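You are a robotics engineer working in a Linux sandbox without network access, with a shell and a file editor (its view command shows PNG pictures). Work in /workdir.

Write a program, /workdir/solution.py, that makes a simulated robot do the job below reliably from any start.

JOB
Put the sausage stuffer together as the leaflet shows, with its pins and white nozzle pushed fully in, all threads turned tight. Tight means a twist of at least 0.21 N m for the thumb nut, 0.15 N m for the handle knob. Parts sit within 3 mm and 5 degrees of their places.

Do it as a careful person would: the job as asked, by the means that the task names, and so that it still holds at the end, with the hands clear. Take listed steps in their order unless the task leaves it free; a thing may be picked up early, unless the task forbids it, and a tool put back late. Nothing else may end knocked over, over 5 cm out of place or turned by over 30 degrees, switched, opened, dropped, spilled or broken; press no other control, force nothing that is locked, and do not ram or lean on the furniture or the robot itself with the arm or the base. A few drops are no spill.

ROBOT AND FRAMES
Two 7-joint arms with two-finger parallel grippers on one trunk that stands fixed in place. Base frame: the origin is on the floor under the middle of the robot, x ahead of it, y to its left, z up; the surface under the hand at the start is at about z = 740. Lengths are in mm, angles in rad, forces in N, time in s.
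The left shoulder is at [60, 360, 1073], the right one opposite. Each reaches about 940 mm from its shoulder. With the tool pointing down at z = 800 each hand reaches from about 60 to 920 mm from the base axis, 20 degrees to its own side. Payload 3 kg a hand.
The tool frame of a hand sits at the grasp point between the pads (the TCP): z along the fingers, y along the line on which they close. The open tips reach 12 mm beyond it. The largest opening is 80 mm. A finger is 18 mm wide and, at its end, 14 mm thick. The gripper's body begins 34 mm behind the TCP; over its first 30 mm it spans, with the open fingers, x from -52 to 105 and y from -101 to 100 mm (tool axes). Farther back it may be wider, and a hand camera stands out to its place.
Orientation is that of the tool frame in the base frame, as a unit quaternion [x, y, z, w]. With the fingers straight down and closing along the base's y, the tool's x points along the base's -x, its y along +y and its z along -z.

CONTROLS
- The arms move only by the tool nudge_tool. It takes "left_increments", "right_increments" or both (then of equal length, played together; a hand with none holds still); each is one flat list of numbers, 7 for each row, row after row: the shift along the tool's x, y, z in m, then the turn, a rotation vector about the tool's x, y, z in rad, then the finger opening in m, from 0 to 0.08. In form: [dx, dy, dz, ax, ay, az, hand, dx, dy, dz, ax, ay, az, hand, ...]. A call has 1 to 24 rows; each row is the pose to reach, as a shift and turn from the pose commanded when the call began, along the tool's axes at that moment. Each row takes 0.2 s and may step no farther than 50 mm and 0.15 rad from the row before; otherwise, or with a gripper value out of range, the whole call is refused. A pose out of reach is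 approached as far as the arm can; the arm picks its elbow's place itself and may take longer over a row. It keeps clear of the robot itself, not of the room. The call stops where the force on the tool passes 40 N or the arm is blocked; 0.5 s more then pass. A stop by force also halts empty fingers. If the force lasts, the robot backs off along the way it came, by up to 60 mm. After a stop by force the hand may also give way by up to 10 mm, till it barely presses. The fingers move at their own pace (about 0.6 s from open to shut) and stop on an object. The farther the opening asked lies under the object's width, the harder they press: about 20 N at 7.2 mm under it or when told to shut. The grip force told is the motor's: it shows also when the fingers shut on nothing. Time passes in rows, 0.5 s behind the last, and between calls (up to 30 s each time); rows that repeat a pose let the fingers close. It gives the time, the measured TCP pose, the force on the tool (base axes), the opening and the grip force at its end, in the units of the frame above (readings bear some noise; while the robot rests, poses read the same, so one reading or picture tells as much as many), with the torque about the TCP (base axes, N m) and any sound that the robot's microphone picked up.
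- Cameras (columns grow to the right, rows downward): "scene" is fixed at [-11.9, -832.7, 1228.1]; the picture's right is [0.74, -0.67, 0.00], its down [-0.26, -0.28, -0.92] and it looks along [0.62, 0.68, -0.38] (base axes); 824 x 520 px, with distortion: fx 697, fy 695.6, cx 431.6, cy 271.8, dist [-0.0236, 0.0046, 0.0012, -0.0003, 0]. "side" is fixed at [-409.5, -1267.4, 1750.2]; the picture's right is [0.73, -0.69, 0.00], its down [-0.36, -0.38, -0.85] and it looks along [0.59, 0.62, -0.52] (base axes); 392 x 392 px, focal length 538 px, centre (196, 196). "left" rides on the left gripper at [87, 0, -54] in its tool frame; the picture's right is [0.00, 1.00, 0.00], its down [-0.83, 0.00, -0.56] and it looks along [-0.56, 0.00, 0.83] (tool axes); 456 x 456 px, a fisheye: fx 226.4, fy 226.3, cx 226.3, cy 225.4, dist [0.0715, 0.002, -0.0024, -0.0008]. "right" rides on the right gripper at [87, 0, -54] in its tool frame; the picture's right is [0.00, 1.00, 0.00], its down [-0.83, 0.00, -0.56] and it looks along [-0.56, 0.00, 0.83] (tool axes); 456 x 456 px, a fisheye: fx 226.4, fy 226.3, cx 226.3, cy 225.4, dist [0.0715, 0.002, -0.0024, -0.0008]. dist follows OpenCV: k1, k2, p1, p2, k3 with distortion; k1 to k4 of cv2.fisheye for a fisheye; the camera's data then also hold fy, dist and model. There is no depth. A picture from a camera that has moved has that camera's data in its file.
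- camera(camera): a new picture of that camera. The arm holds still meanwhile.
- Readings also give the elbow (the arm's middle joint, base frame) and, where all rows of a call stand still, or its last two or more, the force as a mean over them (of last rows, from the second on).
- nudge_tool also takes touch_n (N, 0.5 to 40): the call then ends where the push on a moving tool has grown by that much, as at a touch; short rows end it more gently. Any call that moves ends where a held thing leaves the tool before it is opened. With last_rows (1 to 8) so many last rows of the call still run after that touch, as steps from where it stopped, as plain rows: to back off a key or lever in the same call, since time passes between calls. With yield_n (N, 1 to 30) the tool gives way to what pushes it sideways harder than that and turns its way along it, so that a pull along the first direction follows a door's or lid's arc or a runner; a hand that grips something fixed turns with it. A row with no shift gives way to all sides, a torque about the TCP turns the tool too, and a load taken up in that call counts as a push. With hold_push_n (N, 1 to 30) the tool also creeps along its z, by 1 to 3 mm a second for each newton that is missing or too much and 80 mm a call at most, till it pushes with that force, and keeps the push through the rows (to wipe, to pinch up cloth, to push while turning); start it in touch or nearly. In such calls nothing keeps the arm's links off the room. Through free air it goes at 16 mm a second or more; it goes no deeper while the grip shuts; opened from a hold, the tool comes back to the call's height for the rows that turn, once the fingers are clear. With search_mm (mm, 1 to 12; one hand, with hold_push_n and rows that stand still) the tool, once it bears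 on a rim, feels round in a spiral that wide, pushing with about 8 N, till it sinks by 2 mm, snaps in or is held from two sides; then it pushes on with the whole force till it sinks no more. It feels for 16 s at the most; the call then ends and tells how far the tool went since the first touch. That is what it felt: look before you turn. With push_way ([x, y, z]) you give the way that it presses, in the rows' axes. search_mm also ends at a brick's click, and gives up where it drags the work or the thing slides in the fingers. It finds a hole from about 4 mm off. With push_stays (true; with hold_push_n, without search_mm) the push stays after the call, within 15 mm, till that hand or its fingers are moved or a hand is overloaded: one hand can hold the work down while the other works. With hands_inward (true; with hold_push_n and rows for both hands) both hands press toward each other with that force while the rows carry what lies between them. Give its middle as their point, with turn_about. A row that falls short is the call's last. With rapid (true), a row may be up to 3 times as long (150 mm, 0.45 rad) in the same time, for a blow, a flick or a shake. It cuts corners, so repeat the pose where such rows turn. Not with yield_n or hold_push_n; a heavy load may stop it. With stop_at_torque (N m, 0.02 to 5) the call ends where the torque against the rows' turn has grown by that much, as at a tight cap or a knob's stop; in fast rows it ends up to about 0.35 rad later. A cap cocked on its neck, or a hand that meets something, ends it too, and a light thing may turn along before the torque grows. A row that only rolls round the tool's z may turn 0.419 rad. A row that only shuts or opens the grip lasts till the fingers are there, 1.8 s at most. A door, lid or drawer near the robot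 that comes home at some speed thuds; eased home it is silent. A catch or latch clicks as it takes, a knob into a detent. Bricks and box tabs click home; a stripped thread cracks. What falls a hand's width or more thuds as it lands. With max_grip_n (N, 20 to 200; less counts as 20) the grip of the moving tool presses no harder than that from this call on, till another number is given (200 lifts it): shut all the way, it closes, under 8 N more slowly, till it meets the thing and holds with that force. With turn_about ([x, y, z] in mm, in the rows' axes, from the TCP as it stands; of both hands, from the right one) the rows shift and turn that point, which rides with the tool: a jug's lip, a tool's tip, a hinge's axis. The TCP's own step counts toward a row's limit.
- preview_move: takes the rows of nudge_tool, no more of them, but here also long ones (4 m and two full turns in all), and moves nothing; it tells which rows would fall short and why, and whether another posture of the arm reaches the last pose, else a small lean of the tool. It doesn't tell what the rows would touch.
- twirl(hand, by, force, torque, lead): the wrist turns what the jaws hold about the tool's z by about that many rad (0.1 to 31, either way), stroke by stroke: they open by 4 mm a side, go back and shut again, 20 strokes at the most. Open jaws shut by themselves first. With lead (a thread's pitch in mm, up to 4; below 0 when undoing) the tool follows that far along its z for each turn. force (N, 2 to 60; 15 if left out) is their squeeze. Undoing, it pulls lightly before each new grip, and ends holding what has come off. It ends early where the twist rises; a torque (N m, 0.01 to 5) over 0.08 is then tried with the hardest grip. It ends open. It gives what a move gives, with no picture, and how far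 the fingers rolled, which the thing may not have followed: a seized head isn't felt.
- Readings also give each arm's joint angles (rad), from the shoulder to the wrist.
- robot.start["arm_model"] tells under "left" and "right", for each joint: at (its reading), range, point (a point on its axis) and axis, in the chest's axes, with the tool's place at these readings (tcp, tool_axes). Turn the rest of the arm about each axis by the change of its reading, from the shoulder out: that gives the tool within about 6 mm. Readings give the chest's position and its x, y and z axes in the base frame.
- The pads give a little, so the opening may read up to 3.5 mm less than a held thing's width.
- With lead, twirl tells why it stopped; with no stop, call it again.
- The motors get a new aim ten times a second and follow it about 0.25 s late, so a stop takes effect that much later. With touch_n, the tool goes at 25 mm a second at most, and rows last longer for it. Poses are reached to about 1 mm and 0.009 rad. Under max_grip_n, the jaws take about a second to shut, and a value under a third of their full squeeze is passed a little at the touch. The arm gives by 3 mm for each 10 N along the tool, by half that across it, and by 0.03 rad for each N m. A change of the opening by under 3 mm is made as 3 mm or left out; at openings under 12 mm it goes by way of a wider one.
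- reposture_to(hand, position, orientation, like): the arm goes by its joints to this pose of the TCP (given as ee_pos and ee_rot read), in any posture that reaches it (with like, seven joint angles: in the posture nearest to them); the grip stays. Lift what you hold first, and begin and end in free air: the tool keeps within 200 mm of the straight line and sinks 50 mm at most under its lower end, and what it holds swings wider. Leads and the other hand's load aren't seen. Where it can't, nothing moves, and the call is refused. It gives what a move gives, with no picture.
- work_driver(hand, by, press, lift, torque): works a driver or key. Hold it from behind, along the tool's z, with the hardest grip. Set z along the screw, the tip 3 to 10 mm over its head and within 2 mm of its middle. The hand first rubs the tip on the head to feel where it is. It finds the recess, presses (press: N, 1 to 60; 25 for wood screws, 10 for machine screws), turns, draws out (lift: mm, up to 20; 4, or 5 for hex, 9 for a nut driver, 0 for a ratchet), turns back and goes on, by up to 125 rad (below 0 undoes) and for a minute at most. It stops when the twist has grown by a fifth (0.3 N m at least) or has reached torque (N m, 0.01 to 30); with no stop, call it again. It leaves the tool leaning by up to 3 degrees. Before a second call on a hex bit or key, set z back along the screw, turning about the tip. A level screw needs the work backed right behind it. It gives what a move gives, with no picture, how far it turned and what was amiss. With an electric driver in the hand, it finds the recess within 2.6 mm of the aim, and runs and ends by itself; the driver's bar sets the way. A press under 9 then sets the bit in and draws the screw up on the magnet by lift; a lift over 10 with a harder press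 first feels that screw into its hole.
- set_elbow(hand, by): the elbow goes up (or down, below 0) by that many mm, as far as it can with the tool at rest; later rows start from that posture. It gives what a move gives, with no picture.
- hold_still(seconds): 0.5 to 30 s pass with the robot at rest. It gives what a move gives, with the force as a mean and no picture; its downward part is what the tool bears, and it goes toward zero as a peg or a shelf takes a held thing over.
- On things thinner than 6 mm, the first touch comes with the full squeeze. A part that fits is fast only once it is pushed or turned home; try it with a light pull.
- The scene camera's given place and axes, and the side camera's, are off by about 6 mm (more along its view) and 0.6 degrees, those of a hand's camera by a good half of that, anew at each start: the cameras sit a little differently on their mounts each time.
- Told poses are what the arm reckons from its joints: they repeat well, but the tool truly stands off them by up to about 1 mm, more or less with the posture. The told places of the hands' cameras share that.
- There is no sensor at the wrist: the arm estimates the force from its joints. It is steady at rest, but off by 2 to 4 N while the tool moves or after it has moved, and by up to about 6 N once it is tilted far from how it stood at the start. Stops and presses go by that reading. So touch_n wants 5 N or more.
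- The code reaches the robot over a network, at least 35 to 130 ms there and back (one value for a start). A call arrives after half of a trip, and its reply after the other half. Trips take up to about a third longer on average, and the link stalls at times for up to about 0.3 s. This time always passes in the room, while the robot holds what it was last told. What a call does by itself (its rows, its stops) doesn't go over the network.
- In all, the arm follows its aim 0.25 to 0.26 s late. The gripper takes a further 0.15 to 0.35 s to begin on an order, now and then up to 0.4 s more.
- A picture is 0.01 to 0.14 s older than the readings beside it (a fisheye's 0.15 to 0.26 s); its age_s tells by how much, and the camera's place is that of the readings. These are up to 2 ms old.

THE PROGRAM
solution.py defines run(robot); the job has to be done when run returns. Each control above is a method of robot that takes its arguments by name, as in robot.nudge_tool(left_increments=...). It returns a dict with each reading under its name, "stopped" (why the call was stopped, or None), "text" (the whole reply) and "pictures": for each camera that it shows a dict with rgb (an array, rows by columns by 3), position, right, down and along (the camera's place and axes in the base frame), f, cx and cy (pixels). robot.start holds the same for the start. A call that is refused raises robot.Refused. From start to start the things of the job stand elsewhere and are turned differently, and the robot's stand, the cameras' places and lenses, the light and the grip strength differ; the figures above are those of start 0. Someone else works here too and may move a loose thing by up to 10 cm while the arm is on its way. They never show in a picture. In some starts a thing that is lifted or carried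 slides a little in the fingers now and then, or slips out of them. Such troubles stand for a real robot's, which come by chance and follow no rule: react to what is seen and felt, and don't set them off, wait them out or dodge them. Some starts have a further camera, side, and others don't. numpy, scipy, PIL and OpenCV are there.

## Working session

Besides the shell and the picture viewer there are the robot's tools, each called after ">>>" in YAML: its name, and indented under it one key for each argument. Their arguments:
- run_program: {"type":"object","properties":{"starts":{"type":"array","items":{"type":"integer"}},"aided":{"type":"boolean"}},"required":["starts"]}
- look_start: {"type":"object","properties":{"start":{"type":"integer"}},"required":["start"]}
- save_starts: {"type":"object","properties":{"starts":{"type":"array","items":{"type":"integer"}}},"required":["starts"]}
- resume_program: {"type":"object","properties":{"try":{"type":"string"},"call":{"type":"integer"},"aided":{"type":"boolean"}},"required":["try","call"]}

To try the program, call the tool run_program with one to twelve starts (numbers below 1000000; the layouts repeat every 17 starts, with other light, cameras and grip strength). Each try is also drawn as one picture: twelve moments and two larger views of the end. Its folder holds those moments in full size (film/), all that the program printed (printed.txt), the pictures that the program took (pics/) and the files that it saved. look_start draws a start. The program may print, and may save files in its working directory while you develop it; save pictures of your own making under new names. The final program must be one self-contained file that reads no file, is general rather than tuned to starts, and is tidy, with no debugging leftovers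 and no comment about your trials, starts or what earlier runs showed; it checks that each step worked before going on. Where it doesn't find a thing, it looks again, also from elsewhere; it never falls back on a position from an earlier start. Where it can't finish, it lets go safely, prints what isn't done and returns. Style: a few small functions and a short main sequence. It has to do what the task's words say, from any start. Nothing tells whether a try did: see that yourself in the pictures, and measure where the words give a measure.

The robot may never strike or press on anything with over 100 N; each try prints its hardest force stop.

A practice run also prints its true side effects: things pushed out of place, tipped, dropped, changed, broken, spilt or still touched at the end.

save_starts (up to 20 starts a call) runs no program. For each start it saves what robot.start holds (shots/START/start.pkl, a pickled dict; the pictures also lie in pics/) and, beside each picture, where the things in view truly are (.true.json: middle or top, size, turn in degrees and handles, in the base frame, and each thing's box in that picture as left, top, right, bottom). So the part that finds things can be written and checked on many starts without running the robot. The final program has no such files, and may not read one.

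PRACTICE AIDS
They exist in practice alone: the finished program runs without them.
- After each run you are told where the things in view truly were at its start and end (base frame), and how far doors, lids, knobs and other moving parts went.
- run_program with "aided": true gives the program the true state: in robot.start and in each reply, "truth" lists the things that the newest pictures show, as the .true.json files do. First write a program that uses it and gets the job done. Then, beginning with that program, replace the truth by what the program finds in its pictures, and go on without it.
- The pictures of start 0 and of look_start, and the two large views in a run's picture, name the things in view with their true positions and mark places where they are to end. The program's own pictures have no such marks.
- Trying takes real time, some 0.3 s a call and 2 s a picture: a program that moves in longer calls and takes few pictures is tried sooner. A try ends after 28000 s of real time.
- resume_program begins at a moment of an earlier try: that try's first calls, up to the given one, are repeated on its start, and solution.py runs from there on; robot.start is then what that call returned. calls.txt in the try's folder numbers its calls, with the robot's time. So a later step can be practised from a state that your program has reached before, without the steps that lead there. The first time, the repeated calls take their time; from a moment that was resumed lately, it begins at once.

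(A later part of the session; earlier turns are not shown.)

```bash
cd /workdir && ls && wc -l src/* && cat src/a_shapes.py
```

```text
D4.pkl
D5.pkl
Dh.pkl
base4.pkl
base5.pkl
build.py
d1.py
d2.py
d3.py
dev.py
devtail.py
dims.py
ed.py
exp.py
feas.py
geo0.py
layouts.py
lg.sh
lib0.py
pics
pr.sh
runs
sfm.py
shots
sim.py
solution.py
src
start0
states
t1.py
t2.py
t3.py
t4.py
t5.py
t6.py
t7.py
t8.py
t9.py
tools.py
v
vis.py
  282 src/a_shapes.py
  129 src/b_arm.py
  291 src/c_vision.py
   93 src/d_bench.py
   81 src/e_grips.py
  273 src/f_plan.py
  136 src/g_survey.py
  239 src/h_work.py
   46 src/i_main.py
 1570 total
"""Puts the sausage stuffer together in the order of its leaflet. Lengths in mm, angles in degrees."""
import collections
import copy
import functools
import itertools

import cv2
import numpy as np
from scipy.spatial.transform import Rotation

TABLE = 740.0
UP = np.array([0.0, 0.0, 1.0])


class Trouble(Exception):
    """A step did not work."""


# ---------------------------------------------------------------- frames and shapes

def pose(at=(0, 0, 0), yaw=0.0, pitch=0.0, roll=0.0):
    T = np.eye(4)
    T[:3, :3] = Rotation.from_euler("ZYX", [yaw, pitch, roll], degrees=True).as_matrix()
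    T[:3, 3] = at
    return T


def twist(v):
    """The pose of a shift and a rotation vector in rad."""
    T = np.eye(4)
    T[:3, :3] = cv2.Rodrigues(np.array(v[3:], float))[0]
    T[:3, 3] = v[:3]
    return T


def untwist(T):
    return np.r_[T[:3, 3], Rotation.from_matrix(T[:3, :3]).as_rotvec()]


def shifted(T, by):
    return twist([*by, 0, 0, 0]) @ T


def apply(T, points):
    return np.asarray(points, float) @ T[:3, :3].T + T[:3, 3]


def unit(v):
    return v / (np.linalg.norm(v, axis=-1, keepdims=True) + 1e-12)


def across(v, axis):
    """The direction of the part of v that is square to a unit axis."""
    return unit(v - (v @ axis) * axis)


def heading(v):
    return np.degrees(np.arctan2(v[1], v[0]))


def wrap(angle):
    return (angle + 180) % 360 - 180


inv, norm = np.linalg.inv, np.linalg.norm


class Box:
    """A block, its edges rounded by the bevel. One without thickness is just an outline; one that is not seen
    is only an obstacle."""

    def __init__(self, x, y, z, frame=np.eye(4), seen=True, paint=None, bevel=0.0):
        low, high = np.array([x, y, z], float).T
        self.frame, self.half = frame @ pose((low + high) / 2), np.abs(high - low) / 2
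        self.seen, self.paint, self.bevel = seen, paint, bevel

    @functools.cache
    def frame_lines(self, step):
        """Points along the twelve edges, with the way along the edge and the way out of it."""
        rows = []
        for axis, s, t in itertools.product(np.flatnonzero(self.half), (-1, 1), (-1, 1)):
            n, along, out = int(2 * self.half[axis] / step + 1.4), np.eye(3)[axis], np.roll([0, s, t], axis)
            rows += [((out + k * along) * (self.half - self.bevel), along, out) for k in (2 * np.arange(n) + 1) / n - 1]
        return np.array(rows).swapaxes(0, 1)

    def edges(self, eye, step):
        points, along, out = self.frame_lines(step)
        grazing = out if eye is None or not self.bevel else unit(np.cross(along, points - eye))
        is_rim = np.abs((np.sign(grazing) * out).sum(1)) == 2
        keep = is_rim | (self.bevel < 2.5)
        return (points + self.bevel * out * np.where(is_rim[:, None], np.abs(grazing), 0.7))[keep], along[keep]

    def span(self, eye, rays):
        """Where rays from the eye go in and come out."""
        core = self.half - 0.2 - 0.31 * self.bevel
        a, b = (-core - eye) / rays, (core - eye) / rays
        return np.minimum(a, b).max(1), np.maximum(a, b).min(1)

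    def excess(self, points):
        return np.abs(points) - self.half


class Round:
    """A cylinder or a cone along z. One without height is just a circle."""

    def __init__(self, radius, z, at=(0, 0), frame=np.eye(4), seen=True, paint=None):
        self.radii = np.broadcast_to(np.array(radius, float), 2)
        self.frame, self.seen, self.paint = frame @ pose((*at, (z[0] + z[1]) / 2)), seen, paint
        self.half = np.array([self.radii.max(), self.radii.max(), (z[1] - z[0]) / 2])

    def edges(self, eye, step):
        h, n = self.half[2], max(int(2 * np.pi * self.half[0] / step + 0.4), 12)
        c, s = np.cos(np.arange(n) * 2 * np.pi / n), np.sin(np.arange(n) * 2 * np.pi / n)
        ends = list(zip(self.radii, (-h, h)))[:2 if h else 1]
        points = [np.stack([r * c, r * s, np.full(n, z)], 1) for r, z in ends]
        tangents = [np.stack([-s, c, 0 * c], 1)] * len(ends)
        eye = np.array([0, 1e4, 0]) if eye is None else eye
        for side in (-1, 1) if h else ():
            radius = self.radii.mean() + np.diff(self.radii)[0] * eye[2] / (2 * h)
            a = np.arctan2(eye[1], eye[0]) + side * np.arccos(np.clip(radius / (np.hypot(*eye[:2]) + 1e-6), -1, 1))
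            low, high = (np.array([r * np.cos(a), r * np.sin(a), z]) for r, z in ends)
            n = int(2 * h / step + 1.4)
            points.append(low + np.outer((np.arange(n) + 0.5) / n, high - low))
            tangents.append(np.tile(unit(high - low), (n, 1)))
        return np.vstack(points), np.vstack(tangents)

    def span(self, eye, rays):
        h, r, flat = self.half[2] - 0.2, self.radii.min() - 0.2, (rays[:, :2] ** 2).sum(1)
        a, b, middle = (-h - eye[2]) / rays[:, 2], (h - eye[2]) / rays[:, 2], -rays[:, :2] @ eye[:2] / flat
        square = middle ** 2 - (eye[:2] @ eye[:2] - r * r) / flat
        root = np.sign(square) * np.sqrt(np.abs(square))
        return np.maximum(np.minimum(a, b), middle - root), np.minimum(np.maximum(a, b), middle + root)

    def excess(self, points):
        radius = np.interp(points[:, 2], [-self.half[2], self.half[2]], self.radii)
        return np.stack([np.hypot(points[:, 0], points[:, 1]) - radius, np.abs(points[:, 2]) - self.half[2]], 1)


class Model:
    """Shapes that are joined rigidly."""

    def __init__(self, *shapes):
        self.shapes, self.paints = shapes, [s.paint for s in shapes if s.paint]
        self.solids = [(inv(s.frame), s) for s in shapes if s.half.min() > 0]
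        self.cloud = np.vstack([apply(s.frame, s.edges(None, 7)[0]) for _, s in self.solids])
        self.middle, self.half = (self.cloud.min(0) + self.cloud.max(0)) / 2, np.ptp(self.cloud, axis=0) / 2
        self.radius = norm(self.cloud - self.middle, axis=1).max()

    def outline(self, eye, step):
        edges = [(s.frame, *s.edges((eye - s.frame[:3, 3]) @ s.frame[:3, :3], step)) for s in self.shapes if s.seen]
        return np.vstack([apply(T, p) for T, p, _ in edges]), np.vstack([t @ T[:3, :3].T for T, _, t in edges])

    def hides(self, eye, points):
        hidden = np.zeros(len(points), bool)
        for T, shape in self.solids:
            near, far = shape.span(apply(T, eye), (points - eye) @ T[:3, :3].T + 1e-9)
            hidden |= (near < far) & (near < 1) & (far > 0)
        return hidden

    def distance(self, points):
        excesses = [shape.excess(apply(T, points)) for T, shape in self.solids]
        return np.min([norm(np.maximum(e, 0), axis=1) + np.minimum(e.max(1), 0) for e in excesses], 0)

    @functools.cache
    def painting(self, paint):
        """Points inside a paint, and points round it that are clear of the model."""
        painted = Model(*(s for s in self.shapes if s.paint == paint))
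        points = painted.middle + (painted.half + 14) * np.random.default_rng(0).uniform(-1, 1, (30000, 3))
        depth = painted.distance(points)
        return points[depth < -0.5][:50], points[(depth < 14) & (self.distance(points) > 4)][:2000]

    def probes(self, T):
        """The main paint with those points at pose T, less the ones that lie over or under the model."""
        inside, around = self.painting(self.paints[0])
        return self.paints[0], apply(T, inside), apply(T, around[~self.hides(1e5 * T[2, :3], around - 300 * T[2, :3])][:100])

    def gap(self, other, T, most):
        """How near another model, at pose T in this one's frame, comes; up to most."""
        if norm(apply(T, other.middle) - self.middle) < self.radius + other.radius + most:
            for model, points in ((self, apply(T, other.cloud)), (other, apply(inv(T), self.cloud))):
                points = points[(np.abs(points - model.middle) < model.half + most).all(1)]
                most = min(most, model.distance(points).min()) if len(points) else most
        return most


LYING = pose(roll=90)
LEANING = pose((0, -96, 0), roll=-28)


def base_shapes():
    yield from (Box((-125, 125), (-78, 70), (0, 16), paint="red", bevel=3), Round(48.9, (16, 24.2)), Round(45.85, (24.2, 24.2)),
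                Round(3.2, (16, 45), (67.4, 50)))
    for side in (-1, 1):
        x = 88 * side
        yield from (Box((x - 16.8, x + 16.8), (-12.8, 12.8), (16, 56)), Box((x - 10.55, x + 10.55), (-7.55, 7.55), (56, 56)),
                    Box((15.4 * side, 21.2 * side), (-67, -55), (16, 44)))
        yield from (Round(3.5, (y, y), (x, 40.5), LYING) for y in (-12.8, 12.8))


def nozzle_model(tip, paint):
    return Model(*(Round(r, z, paint=paint) for r, z in ((9.8, (0, 25)), (15.3, (25, 31)), ((11.2, tip), (31, 115)))))


MODELS = {
    "base": Model(*base_shapes()),
    "holder": Model(Box((-80, 80), (-62.5, 12.5), (0, 6), seen=False), Box((-80, 80), (12.5, 62.5), (0, 30), paint="wood"),
                    *(Box((x, x + 8), (-53, -12), (6, 26), seen=False) for x in (-50, 27))),
    "leaflet": Model(Box((-210, 210), (0, 2), (3, 300), LEANING), Box((-210, 210), (0, 2), (3, 150), LEANING, False, "paper"),
                     Box((-130, 130), (-60, 97), (0, 3), seen=False), Box((-130, 130), (0, 45), (0, 170), seen=False)),
    "yellow nozzle": nozzle_model(5.3, "yellow"),
    "white nozzle": nozzle_model(8.5, "white"),
    "column": Model(Box((-10, 10), (-7, 7), (0, 150), paint="steel"), Round(3.7, (150, 176))),
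    "pin": Model(Box((-9, 9), (-8, 8), (4, 30), paint="blue", bevel=2), Round(2.9, (-29.2, 4), paint="steel")),
    "barrel": Model(Round(43, (0, 115)), Round(38, (100, 115), seen=False, paint="black"), Round(40.1, (115, 115)),
                    Round(14.5, (41, 72), (0, 24.5), LYING, paint="steel"), Round(10.8, (72, 72), (0, 24.5), LYING)),
    "plunger": Model(Round(38.8, (0, 20), paint="white"), Round(7, (20, 190)), Round(3.8, (190, 219))),
    "cover": Model(Round(39, (0, 8), seen=False), Round(46, (8, 12), paint="green"), Round(15, (12, 28)), Round(7.7, (28, 28))),
    "bar": Model(Box((-106, 106), (-16, 16), (0, 12), paint="red"), Round(8.1, (12, 12)),
                 *(Round(4.8, (12, 12), (x, 0)) for x in (-88, 88))),
    "handle": Model(Box((-50, 50), (-13, 13), (0, 16), paint="brown", bevel=0.8), Round(5, (16, 16))),
    "nut": Model(Round(9, (0, 8), seen=False), Round(15.7, (8, 21.5), paint="black")),
    "knob": Model(Round(9, (0, 8), seen=False), Round(13.8, (8, 23.3), paint="orange")),
}
# After what turn about its own axis a thing is the same again; those that are not named are round.
PERIODS = {"base": 360, "holder": 360, "leaflet": 360, "barrel": 360, "column": 180, "pin": 180, "bar": 180, "handle": 180}
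LOOKALIKES = {"barrel": [pose(yaw=yaw) for yaw in range(0, 360, 5)], "pin": [pose(), pose((0, 0, 34), pitch=180)]}
ON_THE_TABLE = ["base", "leaflet", "holder", "cover", "plunger", "barrel", "bar", "pin", "pin", "knob", "handle", "nut", "nut"]
HOLDER_LOAD = [("column", pose((-50, 37.5, 6))), ("column", pose((5, 37.5, 6))), ("yellow nozzle", pose((58, 37.5, 30))),
               ("white nozzle", pose((-59, -32.5, 29.5), 90) @ LYING)]
# The ways in which a part can lie, the usual one first: how far its axis is tipped, and its turn about that axis.
RESTS = {
    "yellow nozzle": [(0, 0), (96.8, 0)], "white nozzle": [(94.6, 0), (0, 0)], "column": [(0, 0), (90, 0), (90, 90)],
    "pin": [(90, 0), (180, 0)], "barrel": [(0, 0), (180, 0), (90, 65), (90, -65)], "plunger": [(0, 0), (100, 0)],
    "cover": [(0, 0), (180, 0), (153, 0)], "bar": [(0, 0), (90, 0)], "handle": [(0, 0), (90, 0)],
    "nut": [(0, 0), (90, 0), (180, 0)], "knob": [(0, 0), (90, 0), (180, 0)],
}


def rests(kind):
    """These ways as poses on the table, with the thing's middle over the origin."""
    model, turns = MODELS[kind], [pose(roll=tip) @ pose(yaw=spin) for tip, spin in RESTS.get(kind, [(0, 0)])]
    return [shifted(T, [0, -apply(T, model.middle * UP)[1], TABLE - apply(T, model.cloud)[:, 2].min()]) for T in turns]


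def turnings(kind, rest, step):
    """A rest in all its different turns on the table."""
    period = PERIODS.get(kind, 1) if abs(rest[2, 2]) > 0.99 else 360
    return [pose(yaw=yaw) @ rest for yaw in range(0, period, step)]


def gripper_shapes(opening):
    yield from (Box((-22, 22), (-101, 101), (-62, -34)), Box((-31, 31), (-103, 103), (-104, -62)))
    for side in (-1, 1):
        y = side * opening / 2
        yield from (Box((-9, 9), (y, y + 14 * side), (-8, 12)), Box((-11, 11), (y + 4 * side, y + 27 * side), (-34, -8)))


@functools.cache
def hand_model(opening):
    """The gripper with its back block, the wrist, the camera and the camera's stalk."""
    return Model(*gripper_shapes(opening), Box((-52, -22), (-17, 17), (-83, -45)), Round(50, (-260, -104)),
                 Box((-35, 35), (-95, 95), (-145, -104)), Box((-13, 13), (-13, 13), (-26, -2), pose((87, 0, -54), pitch=-34)),
                 Box((0, 66), (-6, 6), (-6, 6), pose((26, 0, -96), pitch=-25)))


class Thing:
    """A part or an obstacle. Its place is given in the frame of what it sits on, or of the room. The ideal is the
    place on the base that it is meant to take; gripped is its place in the fingers when it was taken, or last slid."""

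    def __init__(self, kind, place, on=None):
        self.kind, self.model, self.place, self.on = kind, MODELS.get(kind), place, on
        self.ideal = self.gripped = None

    @property
    def pose(self):
        return self.place if self.on is None else self.on.pose @ self.place

    def put(self, T, on=None):
        self.place, self.on = T if on is None else inv(on.pose) @ T, on

    def rides(self, other):
        return self is other or self.on is other or (isinstance(self.on, Thing) and self.on.rides(other))
```

```bash
cd /workdir && cat src/b_arm.py src/c_vision.py
```

```text
# ---------------------------------------------------------------- arms

DOWN = pose(pitch=180)
HOMES = {"left": (680, 330, 1250), "right": (560, -570, 1100)}
SHELF = np.array([540, 1300])  # y and z from which on the shelf on the left wall may be met


def tool_pose(at, yaw=0.0, tilt=0.0):
    """The fingers point down and by the tilt towards the yaw; the camera rides behind them."""
    return pose(at, yaw, -tilt) @ DOWN


def upright(T):
    """The same pose without its tilt."""
    lean = unit(np.cross(-UP, T[:3, 2])) * np.arccos(np.clip(-T[2, 2], -1, 1))
    return tool_pose(T[:3, 3], heading(-(twist([0, 0, 0, *-lean]) @ T)[:3, 0]))


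class Arm:
    def __init__(self, robot, side):
        self.robot, self.side, self.sign = robot, side, 1 if side == "left" else -1
        self.shoulder = np.add(robot.start["chest position"], robot.start["arm_model"][side]["point"][0])
        self.home, self.opening = tool_pose(HOMES[side]), 80.0
        self.mount, self.wood = np.zeros(6), None  # how its camera sits, and the tint of the table in that camera
        self.read(robot.start)

    def read(self, reply):
        self.reply = reply
        self.pose = twist([*reply[self.side + "_ee_pos"], *Rotation.from_quat(reply[self.side + "_ee_rot"]).as_rotvec()])
        self.width, self.twist = reply[self.side + "_gripper_width"], -self.pose[:3, 2] @ reply[self.side + "_moment"]
        return reply

    def nudge(self, poses, openings=None, **options):
        """One call through these poses. Returns why it stopped, if it did."""
        rows = []
        for T, opening in zip(poses, openings or [self.opening] * len(poses)):
            step = untwist(inv(self.pose) @ T)
            rows += [*step[:3] / 1000, *step[3:], opening / 1000]
            self.opening = opening
        return self.read(self.robot.nudge_tool(**{self.side + "_increments": [float(v) for v in rows]}, **options))["stopped"]

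    def joints(self, T):
        """About where the wrist and the elbow are at this pose, and how far the hand is rolled from mid-range."""
        flange = T[:3, 3] - 207 * T[:3, 2]
        out = across(flange - self.shoulder, T[:3, 2])
        wrist = flange - 88 * out
        line = wrist - self.shoulder
        along = (327 ** 2 - 393 ** 2 + line @ line) / (2 * norm(line))
        above = across(-T[:3, 2], unit(line)) * np.sqrt(max(327 ** 2 - along ** 2, 0))
        roll = wrap(heading([-out @ T[:3, 0], -out @ T[:3, 1]]) + 45 * self.sign)
        return wrist, self.shoulder + along * unit(line) + above, roll

    def forearm(self, T):
        """Points along the middle of the forearm, and along its bulge to the left."""
        wrist, elbow, _ = self.joints(T)
        middle = wrist + np.outer(np.linspace(0, 1, 9), elbow - wrist)
        return np.vstack([middle, middle[:4] + 55 * unit(np.cross(wrist - self.shoulder, T[:3, 2]))])

    def strain(self, T):
        """0 at ease; from 1 on the pose is out of reach."""
        wrist, elbow, roll = self.joints(T)
        stretch, to_shelf = norm(wrist - self.shoulder), min(norm(np.maximum(SHELF - wrist[1:], 0)), SHELF[0] + 15 - elbow[1])
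        return max((stretch - 600) / 111, (400 - stretch) / 110, (abs(roll) - 110) / 40, (-self.sign * T[1, 3] - 200) / 100,
                   (175 - to_shelf) / 35, 0)

    def effort(self, T):
        strain = self.strain(T)
        return 6 * strain ** 2 + (self.joints(T)[2] / 300) ** 2 if strain < 1 else np.inf

    def within_reach(self, T):
        """The pose, drawn towards the shoulder if it is too far off."""
        while norm(self.joints(T)[0] - self.shoulder) > 705 and norm(T[:2, 3] - self.shoulder[:2]) > 300:
            T = shifted(T, 10 * unit((self.shoulder - T[:3, 3]) * [1, 1, 0]))
        return T

    def line(self, start, end, step=40.0):
        """Poses from start to end, the hand rolling the way that its joint allows."""
        ends = []
        for T in (start, end):
            lean, yaw = untwist(T @ inv(upright(T)))[3:], heading(-upright(T)[:3, 0])
            middle = heading(T[:3, 3] - self.shoulder) - 45 * self.sign + self.joints(T)[2]
            ends.append(np.r_[T[:3, 3], lean, np.radians(middle + wrap(yaw - middle))])
        change = ends[1] - ends[0]
        n = max(int(np.ceil(max(norm(change[:3]) / step, norm(change[3:]) / 0.125) - 1e-6)), 1)
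        return [twist(v[:6]) @ twist([0, 0, 0, 0, 0, v[6]]) @ DOWN for v in ends[0] + np.outer(np.arange(1, n + 1) / n, change)]

    def follow(self, *waypoints, step=40.0, **options):
        """Goes through the waypoints. Returns why it stopped, if it did."""
        poses = [T for a, b in zip((self.pose, *waypoints), waypoints) for T in self.line(a, b, step)]
        for first in range(0, len(poses), 20):
            stretch = self.line(self.pose, poses[first], 48) + poses[first + 1:first + 20]
            stopped = self.nudge(stretch, **options)
            miss = untwist(inv(self.pose) @ stretch[-1])
            if stopped or norm(miss[:3]) > 25 or norm(miss[3:]) > 0.12:
                return stopped or "it cannot get there"

    def move(self, *waypoints, step=25.0):
        """A move on which nothing should be met."""
        stopped = self.follow(*waypoints, step=step)
        if stopped:
            raise Trouble("the %s arm stopped: %s" % (self.side, stopped))

    def feel(self, goal, way, force=7):
        """Goes slowly till the goal or a touch. Returns how far the goal still is, against the way."""
        stopped = self.follow(goal, step=10, touch_n=force)
        if stopped and "left the tool" in stopped:
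            raise Trouble("the %s arm stopped: %s" % (self.side, stopped))
        return (self.pose - goal)[:3, 3] @ way

    def settle(self, T, within=0.3):
        """Takes out what is left of the error after a move through free air."""
        for _ in range(3):
            error = untwist(inv(self.pose) @ T)
            if norm(error[:3]) < within and norm(error[3:]) < within / 80:
                break
            self.move(T)

    def wound_up(self):
        """Whether the upper arm has drifted round, so that the elbow no longer keeps on top."""
        return abs(self.reply[self.side + "_joint angles"][2]) > 0.7

    def unwind(self):
        self.read(self.robot.reposture_to(hand=self.side, position=self.pose[:3, 3].tolist(), like=[0, 0, 0, 2.1, 0, 1, 0],
                                          orientation=Rotation.from_matrix(self.pose[:3, :3]).as_quat().tolist()))

    def jaws(self, opening):
        self.nudge([self.pose] * 3, [opening] * 3)


# ---------------------------------------------------------------- pictures

# Mean and spread of log red / green, log green / blue and log brightness, against the wood of the table.
PAINTS = {
    "red": ((0.8, -0.13, -0.9), (0.3, 0.1, 0.6)), "green": ((-0.72, 0.12, -0.75), (0.25, 0.13, 0.6)),
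    "blue": ((-0.6, -0.68, -0.55), (0.25, 0.2, 0.6)), "orange": ((0.45, 0.58, -0.45), (0.14, 0.3, 0.6)),
    "yellow": ((0.1, 0.88, -0.5), (0.1, 0.33, 0.6)), "brown": ((0.14, 0.01, -0.62), (0.055, 0.07, 0.35)),
    "white": ((-0.125, -0.2, 0.2), (0.05, 0.07, 0.4)), "black": ((-0.125, -0.215, -1.35), (0.08, 0.1, 0.6)),
    "paper": ((-0.1, -0.18, 0.1), (0.06, 0.07, 0.5)), "steel": ((-0.1, -0.17, -0.3), (0.06, 0.09, 0.9)),
    "wood": ((0.085, 0.13, -0.2), (0.04, 0.06, 0.3)),
}


class View:
    """A picture of a hand's camera, taken at rest."""

    def __init__(self, arm, picture):
        self.arm, self.tool, self.opening, self.lens = arm, arm.pose, arm.width, picture
        self.hand = Model(*gripper_shapes(arm.width))
        self.rgb = picture["rgb"].astype(np.float32)
        axes = np.array([picture[k] for k in ("right", "down", "along")]).T
        self.told = twist([*picture["position"], *Rotation.from_matrix(axes).as_rotvec()])

    @property
    def frame(self):
        return self.told @ twist(self.arm.mount)

    def raw_tint(self):
        return np.log(cv2.GaussianBlur(self.rgb, (0, 0), 0.7) + 6) @ np.float32([[1, 0, 1 / 3], [-1, 1, 1 / 3], [0, -1, 1 / 3]])

    def tint(self):
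        tint = self.raw_tint() - self.arm.wood
        is_wood = (np.abs(tint) < (0.03, 0.04, 0.5)).all(2)
        return tint - np.float32([0, 0, np.median(np.r_[tint[is_wood, 2], np.zeros(3000)])])

    def unexplained(self, things):
        """1 for the pixels that show neither the hand nor one of these things."""
        size = self.rgb.shape[0]
        mask = cv2.circle(np.zeros((size, size), np.float32), (size // 2, size // 2), int(0.56 * size), 1, -1)
        for T, model in [(self.tool, self.hand), *((t.pose, t.model) for t in things)]:
            for _, shape in model.solids:
                corners = self.project(apply(T @ shape.frame, shape.edges(None, 15)[0]))
                cv2.fillConvexPoly(mask, cv2.convexHull(corners.clip(-size, 2 * size).astype(np.int32)), 0)
        return cv2.erode(mask, np.ones((3, 3)))

    def project(self, points):
        frame = self.frame
        q = (points - frame[:3, 3]) @ frame[:3, :3]
        r = np.hypot(q[..., 0], q[..., 1]) + 1e-9
        angle = np.arctan2(r, q[..., 2])
        bent = angle * np.polyval([*self.lens["dist"][::-1], 1], angle ** 2) / r
        return q[..., :2] * bent[..., None] * [self.lens["f"], self.lens["fy"]] + [self.lens["cx"], self.lens["cy"]]

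    def sees(self, points, things):
        eye, size = self.frame[:3, 3], self.rgb.shape[0]
        px = self.project(points) - size / 2
        free = (np.abs(px).max(1) < 0.48 * size) & (np.hypot(*px.T) < 0.55 * size)
        rays = unit(points - eye)
        for T, model in [(self.tool, self.hand), *((t.pose, t.model) for t in things)]:
            middle = apply(T, model.middle) - eye
            near = free & (middle @ middle - (rays @ middle) ** 2 < (model.radius + 5) ** 2)
            if near.any():
                free[near] = ~model.hides(apply(inv(T), eye), apply(inv(T), points[near]))
        return free

    def edges(self, points, tangents, reach):
        """The strongest edge within reach pixels of each point: its place, its normal and its contrast."""
        px = self.project(points)
        along = unit(self.project(points + 0.1 * tangents) - px)
        normal = along[:, ::-1] * [1, -1]
        s = np.arange(-np.ceil(reach) - 1, np.ceil(reach) + 1.1, 0.5)
        line = px[:, None] + s[:, None] * normal[:, None]
        profile = sum(sample(self.rgb, line + k * along[:, None], cv2.INTER_CUBIC) for k in (-1, 0, 1)) / 3
        contrast = norm(profile[:, 3:-1] - profile[:, 1:-3], axis=2)
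        light = np.maximum(profile, 0) ** 2.2
        slope = norm(light[:, 2:] - light[:, :-2], axis=2)
        a, b, c = slope[:, :-2], slope[:, 1:-1], slope[:, 2:]
        contrast *= (b >= a) & (b >= c)
        best = np.argmax(contrast * np.exp(-(s[2:-2] / reach) ** 2), 1)
        a, b, c, contrast = (v[np.arange(len(px)), best] for v in (a, b, c, contrast))
        offset = s[2:-2][best] + 0.25 * np.clip((c - a) / np.maximum(2 * b - a - c, 1e-6), -1, 1)
        return px + offset[:, None] * normal, normal, contrast

    def pad_edges(self):
        """The borders of the black finger pads: points and tangents."""
        lines = [((8.4, 9.6, -4), (0, 0, 11.5)), ((-6.5, 9.1, -6.3), (13, 0, 0)), ((8.4, 3, 9.2), (0, 4, 0)), ((-9, 2, -6.3), (0, 4, 0))]
        marks = np.array([[np.add(start, (0, self.opening / 2, 0)) + k * np.array(along), along]
                          for start, along in lines for k in np.linspace(0, 1, 8)])
        marks = np.vstack([marks, marks * [1, -1, 1]])
        return apply(self.tool, marks[:, 0]), unit(marks[:, 1]) @ self.tool[:3, :3].T

    def hits(self, points, tangents, within):
        """For each point, from 0 to 1, whether an edge runs right under it."""
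        found, _, contrast = self.edges(points, tangents, 2.8 * within)
        return np.clip(contrast / 10, 0, 1) * np.exp(-(norm(found - self.project(points), axis=1) / within) ** 2)


def likeness(tint, paint):
    """How near a tint comes to the paint, from 0 to 1."""
    mean, spread = np.float32(PAINTS[paint])
    return np.exp(-0.5 * (((tint - mean) / spread) ** 2).sum(-1))


def sample(image, pixels, how=cv2.INTER_LINEAR):
    return cv2.remap(image, pixels.astype(np.float32), None, how)


FLAT = (6, 6, 0, 0, 0, 4)


def visible_outline(view, thing, things):
    """The edge points of a thing that the view shows, in the thing's frame, about two pixels apart."""
    T = thing.pose
    eye = apply(inv(T), view.frame[:3, 3])
    points, tangents = thing.model.outline(eye, max(round(norm(eye - thing.model.middle) / 55) / 2, 1))
    placed = apply(T, points)
    keep = view.sees(placed, things) & (placed[:, 2] > TABLE + 2.5)
    return points[keep], tangents[keep] @ T[:3, :3].T


def jogged(T, v):
    """A pose shifted, and turned on the spot, along the room's axes."""
    return pose(T[:3, 3]) @ twist(v) @ shifted(T, -T[:3, 3])


def fit(views, loose, things, reaches=(4, 3, 2, 1.5, 1.2), mounts=()):
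    """Moves things, and camera mounts, till the model's edges lie on the pictures' edges.

    loose gives for each thing how far it may be off: three shifts and three turns, along the tool's axes if it
    is held, along its own if it sits on something, else along the room's."""
    if not loose and not mounts:
        return
    starts = [(thing, thing.place) for thing in loose]
    spread = np.concatenate([np.r_[s[:3], np.radians(s[3:])] for s in loose.values()] + [[3, 3, 3, 0.006, 0.006, 0.006]] * len(mounts))
    x = np.concatenate([np.zeros(6 * len(loose))] + [arm.mount for arm in mounts])
    free = np.flatnonzero(spread)

    def adopt(values):
        values = values.reshape(-1, 6)
        for (thing, start), v in zip(starts, values):
            thing.place = twist(v) @ start if isinstance(thing.on, Arm) else start @ twist(v) if thing.on else jogged(start, v)
        for arm, v in zip(mounts, values[len(starts):]):
            arm.mount = v.copy()

    def misses(values):
        adopt(values)
        return np.concatenate([((view.project(apply(thing.pose, points)) - found) * normal).sum(1)
                               for view, thing, points, found, normal, _ in marks])

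    for reach in reaches:
        marks = [(view, Thing(None, pose()), view.pad_edges()[0], *view.edges(*view.pad_edges(), reach))
                 for view in views if view.arm in mounts]
        for view, thing in itertools.product(views, things):
            if any(thing.rides(other) for other in loose):
                points, tangents = visible_outline(view, thing, things)
                if len(points):
                    marks.append((view, thing, points, *view.edges(apply(thing.pose, points), tangents, reach)))
        if not marks:
            return
        strength = np.clip(np.concatenate([m[-1] for m in marks]) / 12, 0, 1) ** 2
        miss = misses(x)
        J = np.stack([(misses(x + 1e-4 * spread * (np.arange(len(x)) == i)) - miss) / 1e-4 for i in free], 1)
        step = np.zeros(len(free))
        for _ in range(8):
            weight = strength / (1 + ((miss + J @ step) / (0.35 * reach)) ** 2) ** 2
            step = -np.linalg.solve(J.T @ (J * weight[:, None]) + np.eye(len(free)), J.T @ (weight * miss) + x[free] / spread[free])
        x[free] += step * spread[free]
        adopt(x)


def agreement(views, thing, things, within=0.9):
    """The share of the thing's outline that has an edge right under it, and how many points that rests on."""
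    hit, length, count = 0, 1e-9, 0
    for view in views:
        points, tangents = visible_outline(view, thing, things)
        if len(points):
            points = apply(thing.pose, points)
            lengths = norm(view.project(points + tangents) - view.project(points), axis=1)
            lengths *= norm(apply(thing.pose, thing.model.middle) - view.frame[:3, 3])
            hit, length, count = hit + view.hits(points, tangents, within) @ lengths, length + lengths.sum(), count + len(points)
    return hit / length, count


# ---------------------------------------------------------------- finding things

CELL, LEVEL = 4.0, 8.0
TABLE_AREA = np.array([[280, -720], [1120, 480]])


def finer(grid):
    return cv2.resize(grid, None, fx=3, fy=3)


class Colours:
    """How well the paints suit the space over an area of the table, level by level, in all views together."""

    def __init__(self, views, known, area):
        coarse = np.stack(np.meshgrid(*(np.arange(*ends, 3 * CELL) for ends in area.T), indexing="ij"), -1)
        masks = [view.unexplained(known) for view in views]

        @functools.cache
        def images(paint):
            return [np.dstack([likeness(view.tint, paint) * mask, mask]) for view, mask in zip(views, masks)]

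        @functools.cache
        def layer(paint, level):
            points = np.dstack([coarse, np.full(coarse.shape[:2], TABLE + (level + 0.5) * LEVEL)])
            total = sum(sample(image, finer(view.project(points))) for view, image in zip(views, images(paint)))
            return np.pad(total[..., 0] / np.maximum(total[..., 1], 1), 80)

        self.grid, self.layer = finer(coarse), layer

    def mean(self, paint, points):
        """The mean over these points, for every shift of them over the area."""
        cells, (n, m) = np.c_[np.round(points[:, :2] / CELL) + 80, (points[:, 2] - TABLE) // LEVEL].astype(int), self.grid.shape[:2]
        cells = cells[cells[:, 2] >= 0]
        return sum(self.layer(paint, level)[i:i + n, j:j + m] for i, j, level in cells) / len(cells)

    def peaks(self, probes, T):
        """The best places for these probes, turned as in T, with their scores."""
        score = np.mean([self.mean(paint, apply(T, inside)) - self.mean(paint, apply(T, around)) for paint, inside, around in probes], 0)
        cells = np.argwhere((score == cv2.dilate(score, np.ones((9, 9)))) & (score > 0.5 * score.max()))
        return [(score[i, j], shifted(T, [*self.grid[i, j], 0])) for i, j in cells]


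def guesses(group, colours, rest):
    """Poses at which the colours suit a thing in this rest, with its riders."""
    probes = [t.model.probes(rest @ inv(group[0].pose) @ t.pose) for t in group]
    turns = turnings(group[0].kind, rest, int(np.clip(700 / group[0].model.radius, 3, 10)))
    return [(score, T @ rest) for turned in turns for score, T in colours.peaks(probes, turned @ inv(rest))]


def colouring(views, thing, things, layer=0):
    """How well a paint of the thing shows where it is thought to be, and the share of it that the best view has in sight."""
    paint = thing.model.paints[layer]
    inside = apply(thing.pose, thing.model.painting(paint)[0])
    others = [t for t in things if t is not thing and t is not thing.on]
    seen = [likeness(sample(view.tint, view.project(inside)[None]), paint)[0, view.sees(inside, others)] for view in views]
    return np.concatenate([*seen, [0]]).mean(), max(map(len, seen)) / len(inside)


def evidence(views, group, things, within=1.0):
    """How strongly the pictures' edges speak for these things being where they are thought to be."""
    share, count = np.array([agreement(views, t, things, within) for t in group]).T
    return (share - 0.2) @ count / (count.sum() + 200) ** 0.5


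def try_places(thing, places, views, things, within=1.0):
    """Leaves the thing at the one of these places that suits the pictures best."""
    def rating(place):
        thing.place = place
        return evidence(views, [thing], things, within) * (0.5 + colouring(views, thing, things, -1)[0])

    thing.place = max(places, key=rating)


def find(thing, views, things, ways, area=TABLE_AREA):
    """Searches the area for a thing that rests in one of these ways, and leaves it at the best place."""
    group = [thing] + [t for t in things if t is not thing and t.rides(thing) and t.kind != "column"]
    others = [t for t in things if not t.rides(thing)]
    colours = Colours(views, others, area)
    reaches = np.geomspace(max(6, thing.model.radius / 25), 1.5, 5)

    def rated(guess, reaches=()):
        thing.put(guess[1])
        nearest = sorted(views, key=lambda view: norm(view.frame[:2, 3] - guess[1][:2, 3]))[:4]
        fit(nearest, {thing: FLAT}, things, reaches)
        return guess[0], thing.pose, guess[0] * evidence(nearest, group, things, 1 if len(reaches) else 2)

    best = sorted((guess for rest in ways for guess in guesses(group, colours, rest)), key=lambda guess: -guess[0])
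    best = [guess for guess in best[:200] if all(t.model.gap(thing.model, inv(t.pose) @ guess[1], 0) > -4 for t in others)]
    best = sorted((rated(guess) for guess in best[:50 * len(ways)] if guess[0] > 0.7 * best[0][0]), key=lambda guess: -guess[2])
    thing.put(max((rated(guess, reaches) for guess in best[:8]), key=lambda guess: guess[2], default=(0, thing.pose))[1])
    fit(views, {thing: FLAT}, things, (2, 1.5))


def table_tint(views):
    points = np.array(list(itertools.product(range(500, 900, 10), range(-550, 350, 10), [TABLE])))
    return np.median(np.vstack([sample(view.raw_tint(), view.project(points[view.sees(points, [])])[None])[0] for view in views]), 0)


def find_pads(views):
    """Sets the mount of these views' camera roughly, by where the finger pads appear."""
    def hits(shift):
        views[0].arm.mount = np.r_[shift, 0.0, 0.0, 0.0]
        return sum(view.hits(*view.pad_edges(), 2).sum() for view in views[:3])

    hits(max(itertools.product(np.arange(-9, 10, 1.5), np.arange(-9, 10, 1.5), range(-12, 13, 4)), key=hits))
```

```bash
cd /workdir && cat src/d_bench.py src/e_grips.py
```

```text
# ---------------------------------------------------------------- getting about

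class Bench:
    """The arms, and what is known of the things on the table."""

    def __init__(self, robot):
        self.robot, self.arms = robot, [Arm(robot, side) for side in ("right", "left")]
        self.things = [Thing(kind, pose()) for kind in ON_THE_TABLE]
        self.things += [Thing(kind, place, *self.all("holder")) for kind, place in HOLDER_LOAD]
        self.edge = self.handled = None

    def all(self, kind):
        return [t for t in self.things if t.kind == kind]

    @property
    def base(self):
        return self.things[0]

    def with_things(self, things):
        bench = copy.copy(self)
        bench.things = things
        return bench

    def seated(self, seat):
        return next((t for t in self.all(seat.kind) if t.on is self.base and norm(t.place[:3, 3] - seat.place[:3, 3]) < 15), None)

    def loose(self):
        return [t for t in self.things if t.kind in GRIPS and not t.rides(self.base)]

    def load(self, arm):
        return [t for t in self.things if t.rides(arm)]

    def room(self, arm, T, opening, ignore=(), most=30.0):
        """How far the arm at pose T, with its load, stays from the table and the things on it."""
        load = self.load(arm)
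        bodies = [(hand_model(round(arm.width if load else opening)), T)] + [(t.model, T @ inv(arm.pose) @ t.pose) for t in load if t not in ignore]
        forearm, base = arm.forearm(T), self.base
        most = min(most, forearm[:, 2].min() - 90 - TABLE, *(3 * (apply(P, model.cloud)[:, 2].min() - TABLE) for model, P in bodies))
        for thing in self.things:
            if most > 0 and thing not in load and thing not in ignore:
                back, doubt = inv(thing.pose), 0 if thing.rides(base) or thing.kind == "holder" else 5
                if norm(apply(back, forearm) - thing.model.middle, axis=1).min() < thing.model.radius + 110:
                    most = min(most, thing.model.distance(apply(back, forearm)).min() - 75)
                for model, P in bodies:
                    most = thing.model.gap(model, back @ P, most + doubt) - doubt
        return most

    def route(self, arm, goal):
        """Waypoints to the goal: straight if that is free, else over the things."""
        ends = (arm.pose, goal)
        rooms = [self.room(arm, T, arm.opening) - 2 for T in ends]
        is_far = norm(goal[:2, 3] - arm.pose[:2, 3]) > 100 and not self.load(arm)
        for height in range(int(TABLE + 300 if is_far else min(T[2, 3] for T in ends)), 1300, 40):
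            way = [shifted(T, UP * max(height - T[2, 3], 0)) for T in ends]
            span = way[1][:3, 3] - way[0][:3, 3]
            if norm(span) > 250:
                way[1:1] = upright(shifted(way[0], 0.2 * span)), upright(shifted(way[1], -0.2 * span))
            way = [*(arm.within_reach(T) for T in way), goal]
            poses = [T for a, b in zip((arm.pose, *way), way) for T in arm.line(a, b, 25)]
            if all(arm.strain(T) < 1.05 and self.room(arm, T, arm.opening) >= min(
                    22, *(room + 0.15 * norm(T[:2, 3] - end[:2, 3]) for room, end in zip(rooms, ends))) for T in poses):
                return way
        raise Trouble("no free way for the %s arm" % arm.side)

    def travel(self, arm, goal):
        arm.move(*self.route(arm, goal), step=25 if self.load(arm) else 40)

    def park(self, arm):
        if norm(arm.pose[:3, 3] - arm.home[:3, 3]) > 20:
            self.travel(arm, arm.home)
        if arm.wound_up():
            arm.unwind()

    def turn_to(self, arm, opening):
        """Gives this arm the table to itself."""
        for other in self.arms:
            if other is not arm or arm.wound_up():
                self.park(other)
        arm.opening = opening

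    def look(self, arm):
        arm.read(self.robot.hold_still(seconds=0.6))
        return View(arm, self.robot.camera(camera=arm.side)["pictures"][arm.side])

    def look_from(self, arm, T):
        self.travel(arm, T)
        return self.look(arm)

    def look_from_above(self, arm, T, height):
        poses = [arm.within_reach(shifted(P, UP * h)) for P in (upright(T), T) for h in range(height, 400, 30)]
        return self.look_from(arm, next((P for P in poses if arm.strain(P) < 1 and self.room(arm, P, arm.opening) > 25), poses[-1]))


# ---------------------------------------------------------------- how parts are held and where they go

class Grip:
    """The tool's pose in the part's frame, the part's width there, and how little this grip is liked."""

    def __init__(self, tool, width, cost=0.0, spare=24):
        self.tool, self.width, self.cost, self.opening = tool, width, cost, min(max(width + spare, 30), 80)


def grips(at, yaws, tilts, width, frame=np.eye(4), cost=0):
    """Grips at a point of a part that stands, or that lies as in frame; the first tilt is the best."""
    return [Grip(inv(frame) @ tool_pose(at, yaw, tilt), width, cost + abs(tilt - tilts[0]) / 8) for yaw in yaws for tilt in tilts]


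def turning_grip(kind, rest, along, width, above=0.0, yaw=-90):
    """A flat grip on a part that lies in an unusual rest. Tipping the hand the other way turns the part by a quarter."""
    T = rests(kind)[rest]
    at = apply(T, UP * along) + UP * above
    return [Grip(inv(T) @ tool_pose((*at[:2], max(at[2], TABLE + 16)), yaw, -50), width, 6)]


def low_grips(places, width, leans):
    """Grips along a flat part with the fingertips just over the table. The hand may lean sideways to reach farther."""
    found = []
    for x, yaw, tilt, lean in itertools.product(places, (0, 180), (0, 20, -20), leans):
        T = tool_pose((x, 0, 0), yaw, tilt) @ pose((0, 0.35 * lean, 0), roll=lean)
        lowest = apply(T, hand_model(width + 16).cloud)[:, 2].min()
        found.append(Grip(shifted(T, UP * (1.2 - lowest)), width, abs(lean) + abs(tilt) / 8, 16))
    return found


GRIPS = {
    "yellow nozzle": grips((0, 0, 86), [0], (0, -20, 20), 14.5) + grips((0, 0, 75), [0], (40, -40), 16, cost=4)
    + turning_grip("yellow nozzle", 1, 75, 16),
    "column": grips((0, 0, 145), [0], (0, 15, -15), 14) + grips((0, 0, 145), [90], (0, 15, -15), 20)
    + turning_grip("column", 1, 143, 20) + turning_grip("column", 2, 143, 14),
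    "pin": grips((0, -26, 8.5), [90], (24, 29), 18, LYING),
    "barrel": [g for a in (0, 15, 30) for side in (-1, 1)
               for g in grips(apply(pose(yaw=a * side), (0, -41.5, 101)), [a * side + 90 - 90 * side], (0, 15, -15), 3)],
    "white nozzle": grips((0, -60, 2.5), [90], (0, 10), 20.5, LYING) + grips((0, -46, 3.5), [90], (22,), 21.5, LYING, 2),
    "plunger": grips((0, 0, 188), [0], (0, -20), 14),
    "cover": grips((0, 0, 28), [0], (-50, -46, -54), 30),
    "bar": grips((38, 0, 13.5), [0], (0,), 32),
    "nut": grips((0, 0, 18), [0], (0,), 30),
    "handle": grips((0, 0, 14), [0], (0,), 26),
    "knob": grips((0, 0, 18), [0], (0,), 26.5),
}
# Grips that serve only to move a part on the table or to turn it over.
SPARE_GRIPS = {
    "pin": grips((0, -17, 6), [90, -90], (0,), 18, LYING) + grips((0, -17, 8.5), [90, -90], (-25,), 18, LYING)
    + grips((0, 0, 7.5), [0, 180], (0, 15), 59, LYING, 8) + turning_grip("pin", 1, 14, 18),
    "white nozzle": grips((0, -50, 2.5), [-90], (0,), 21, LYING),
    "cover": grips((0, 0, 26), [0], (0, -25), 30),
    "bar": grips((0, 0, 14), [0], (0,), 32),
    "nut": grips((0, 0, 18), [0], (-25, 25), 30) + turning_grip("nut", 1, 17, 30) + turning_grip("nut", 2, 5, 30),
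    "knob": grips((0, 0, 18), [0], (-25, 25), 26.5) + turning_grip("knob", 1, 17, 26.5) + turning_grip("knob", 2, 7, 26.5),
    "handle": grips((0, 0, 16), [0], (-25, 25), 26),
}
# Grips for sliding a long part over the table.
SLIDE_GRIPS = {"bar": low_grips((45, 70, 92), 32, (0, 5, -5, 8, -8)), "handle": low_grips((0, 30), 26, (0, 7, -7, 12, -12))}
# Grips for pushing a part home that is already in its hole.
PUSH_GRIPS = {"pin": grips((0, -29, 4), [90], (33, 28), 18, LYING), "white nozzle": GRIPS["white nozzle"]}

# A part goes onto its host against its own z, over the stroke. Some are let go short of home, to be pushed or screwed on.
Seat = collections.namedtuple("Seat", "kind host place stroke short torque", defaults=(0, 0))
SEATS = [
    Seat("yellow nozzle", None, pose((67.4, 50, 16)), 29),
    *(Seat("column", None, pose((x, 0, 16)), 40) for x in (-88, 88)),
    *(Seat("pin", None, pose((x, -10.6, 40.5)) @ LYING, 32, 7) for x in (-88, 88)),
    Seat("barrel", None, pose((0, -0.5, 16)), 20),
    Seat("white nozzle", "barrel", pose((0, -47.5, 40.5)) @ LYING, 25, 1.5),
    Seat("plunger", "barrel", pose((0, 0, 20)), 111),
    Seat("cover", "plunger", pose((0, 0, 123)), 117),
    Seat("bar", "plunger", pose((0, 0, 166)), 74),
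    *(Seat("nut", "column", pose((x, 0, 178)), 14, 7, 0.21) for x in (-88, 88)),
    Seat("handle", "plunger", pose((0, 0, 210)), 30),
    Seat("knob", "plunger", pose((0, 0, 226)), 14, 7, 0.15),
]
PITCH = 1.25
```

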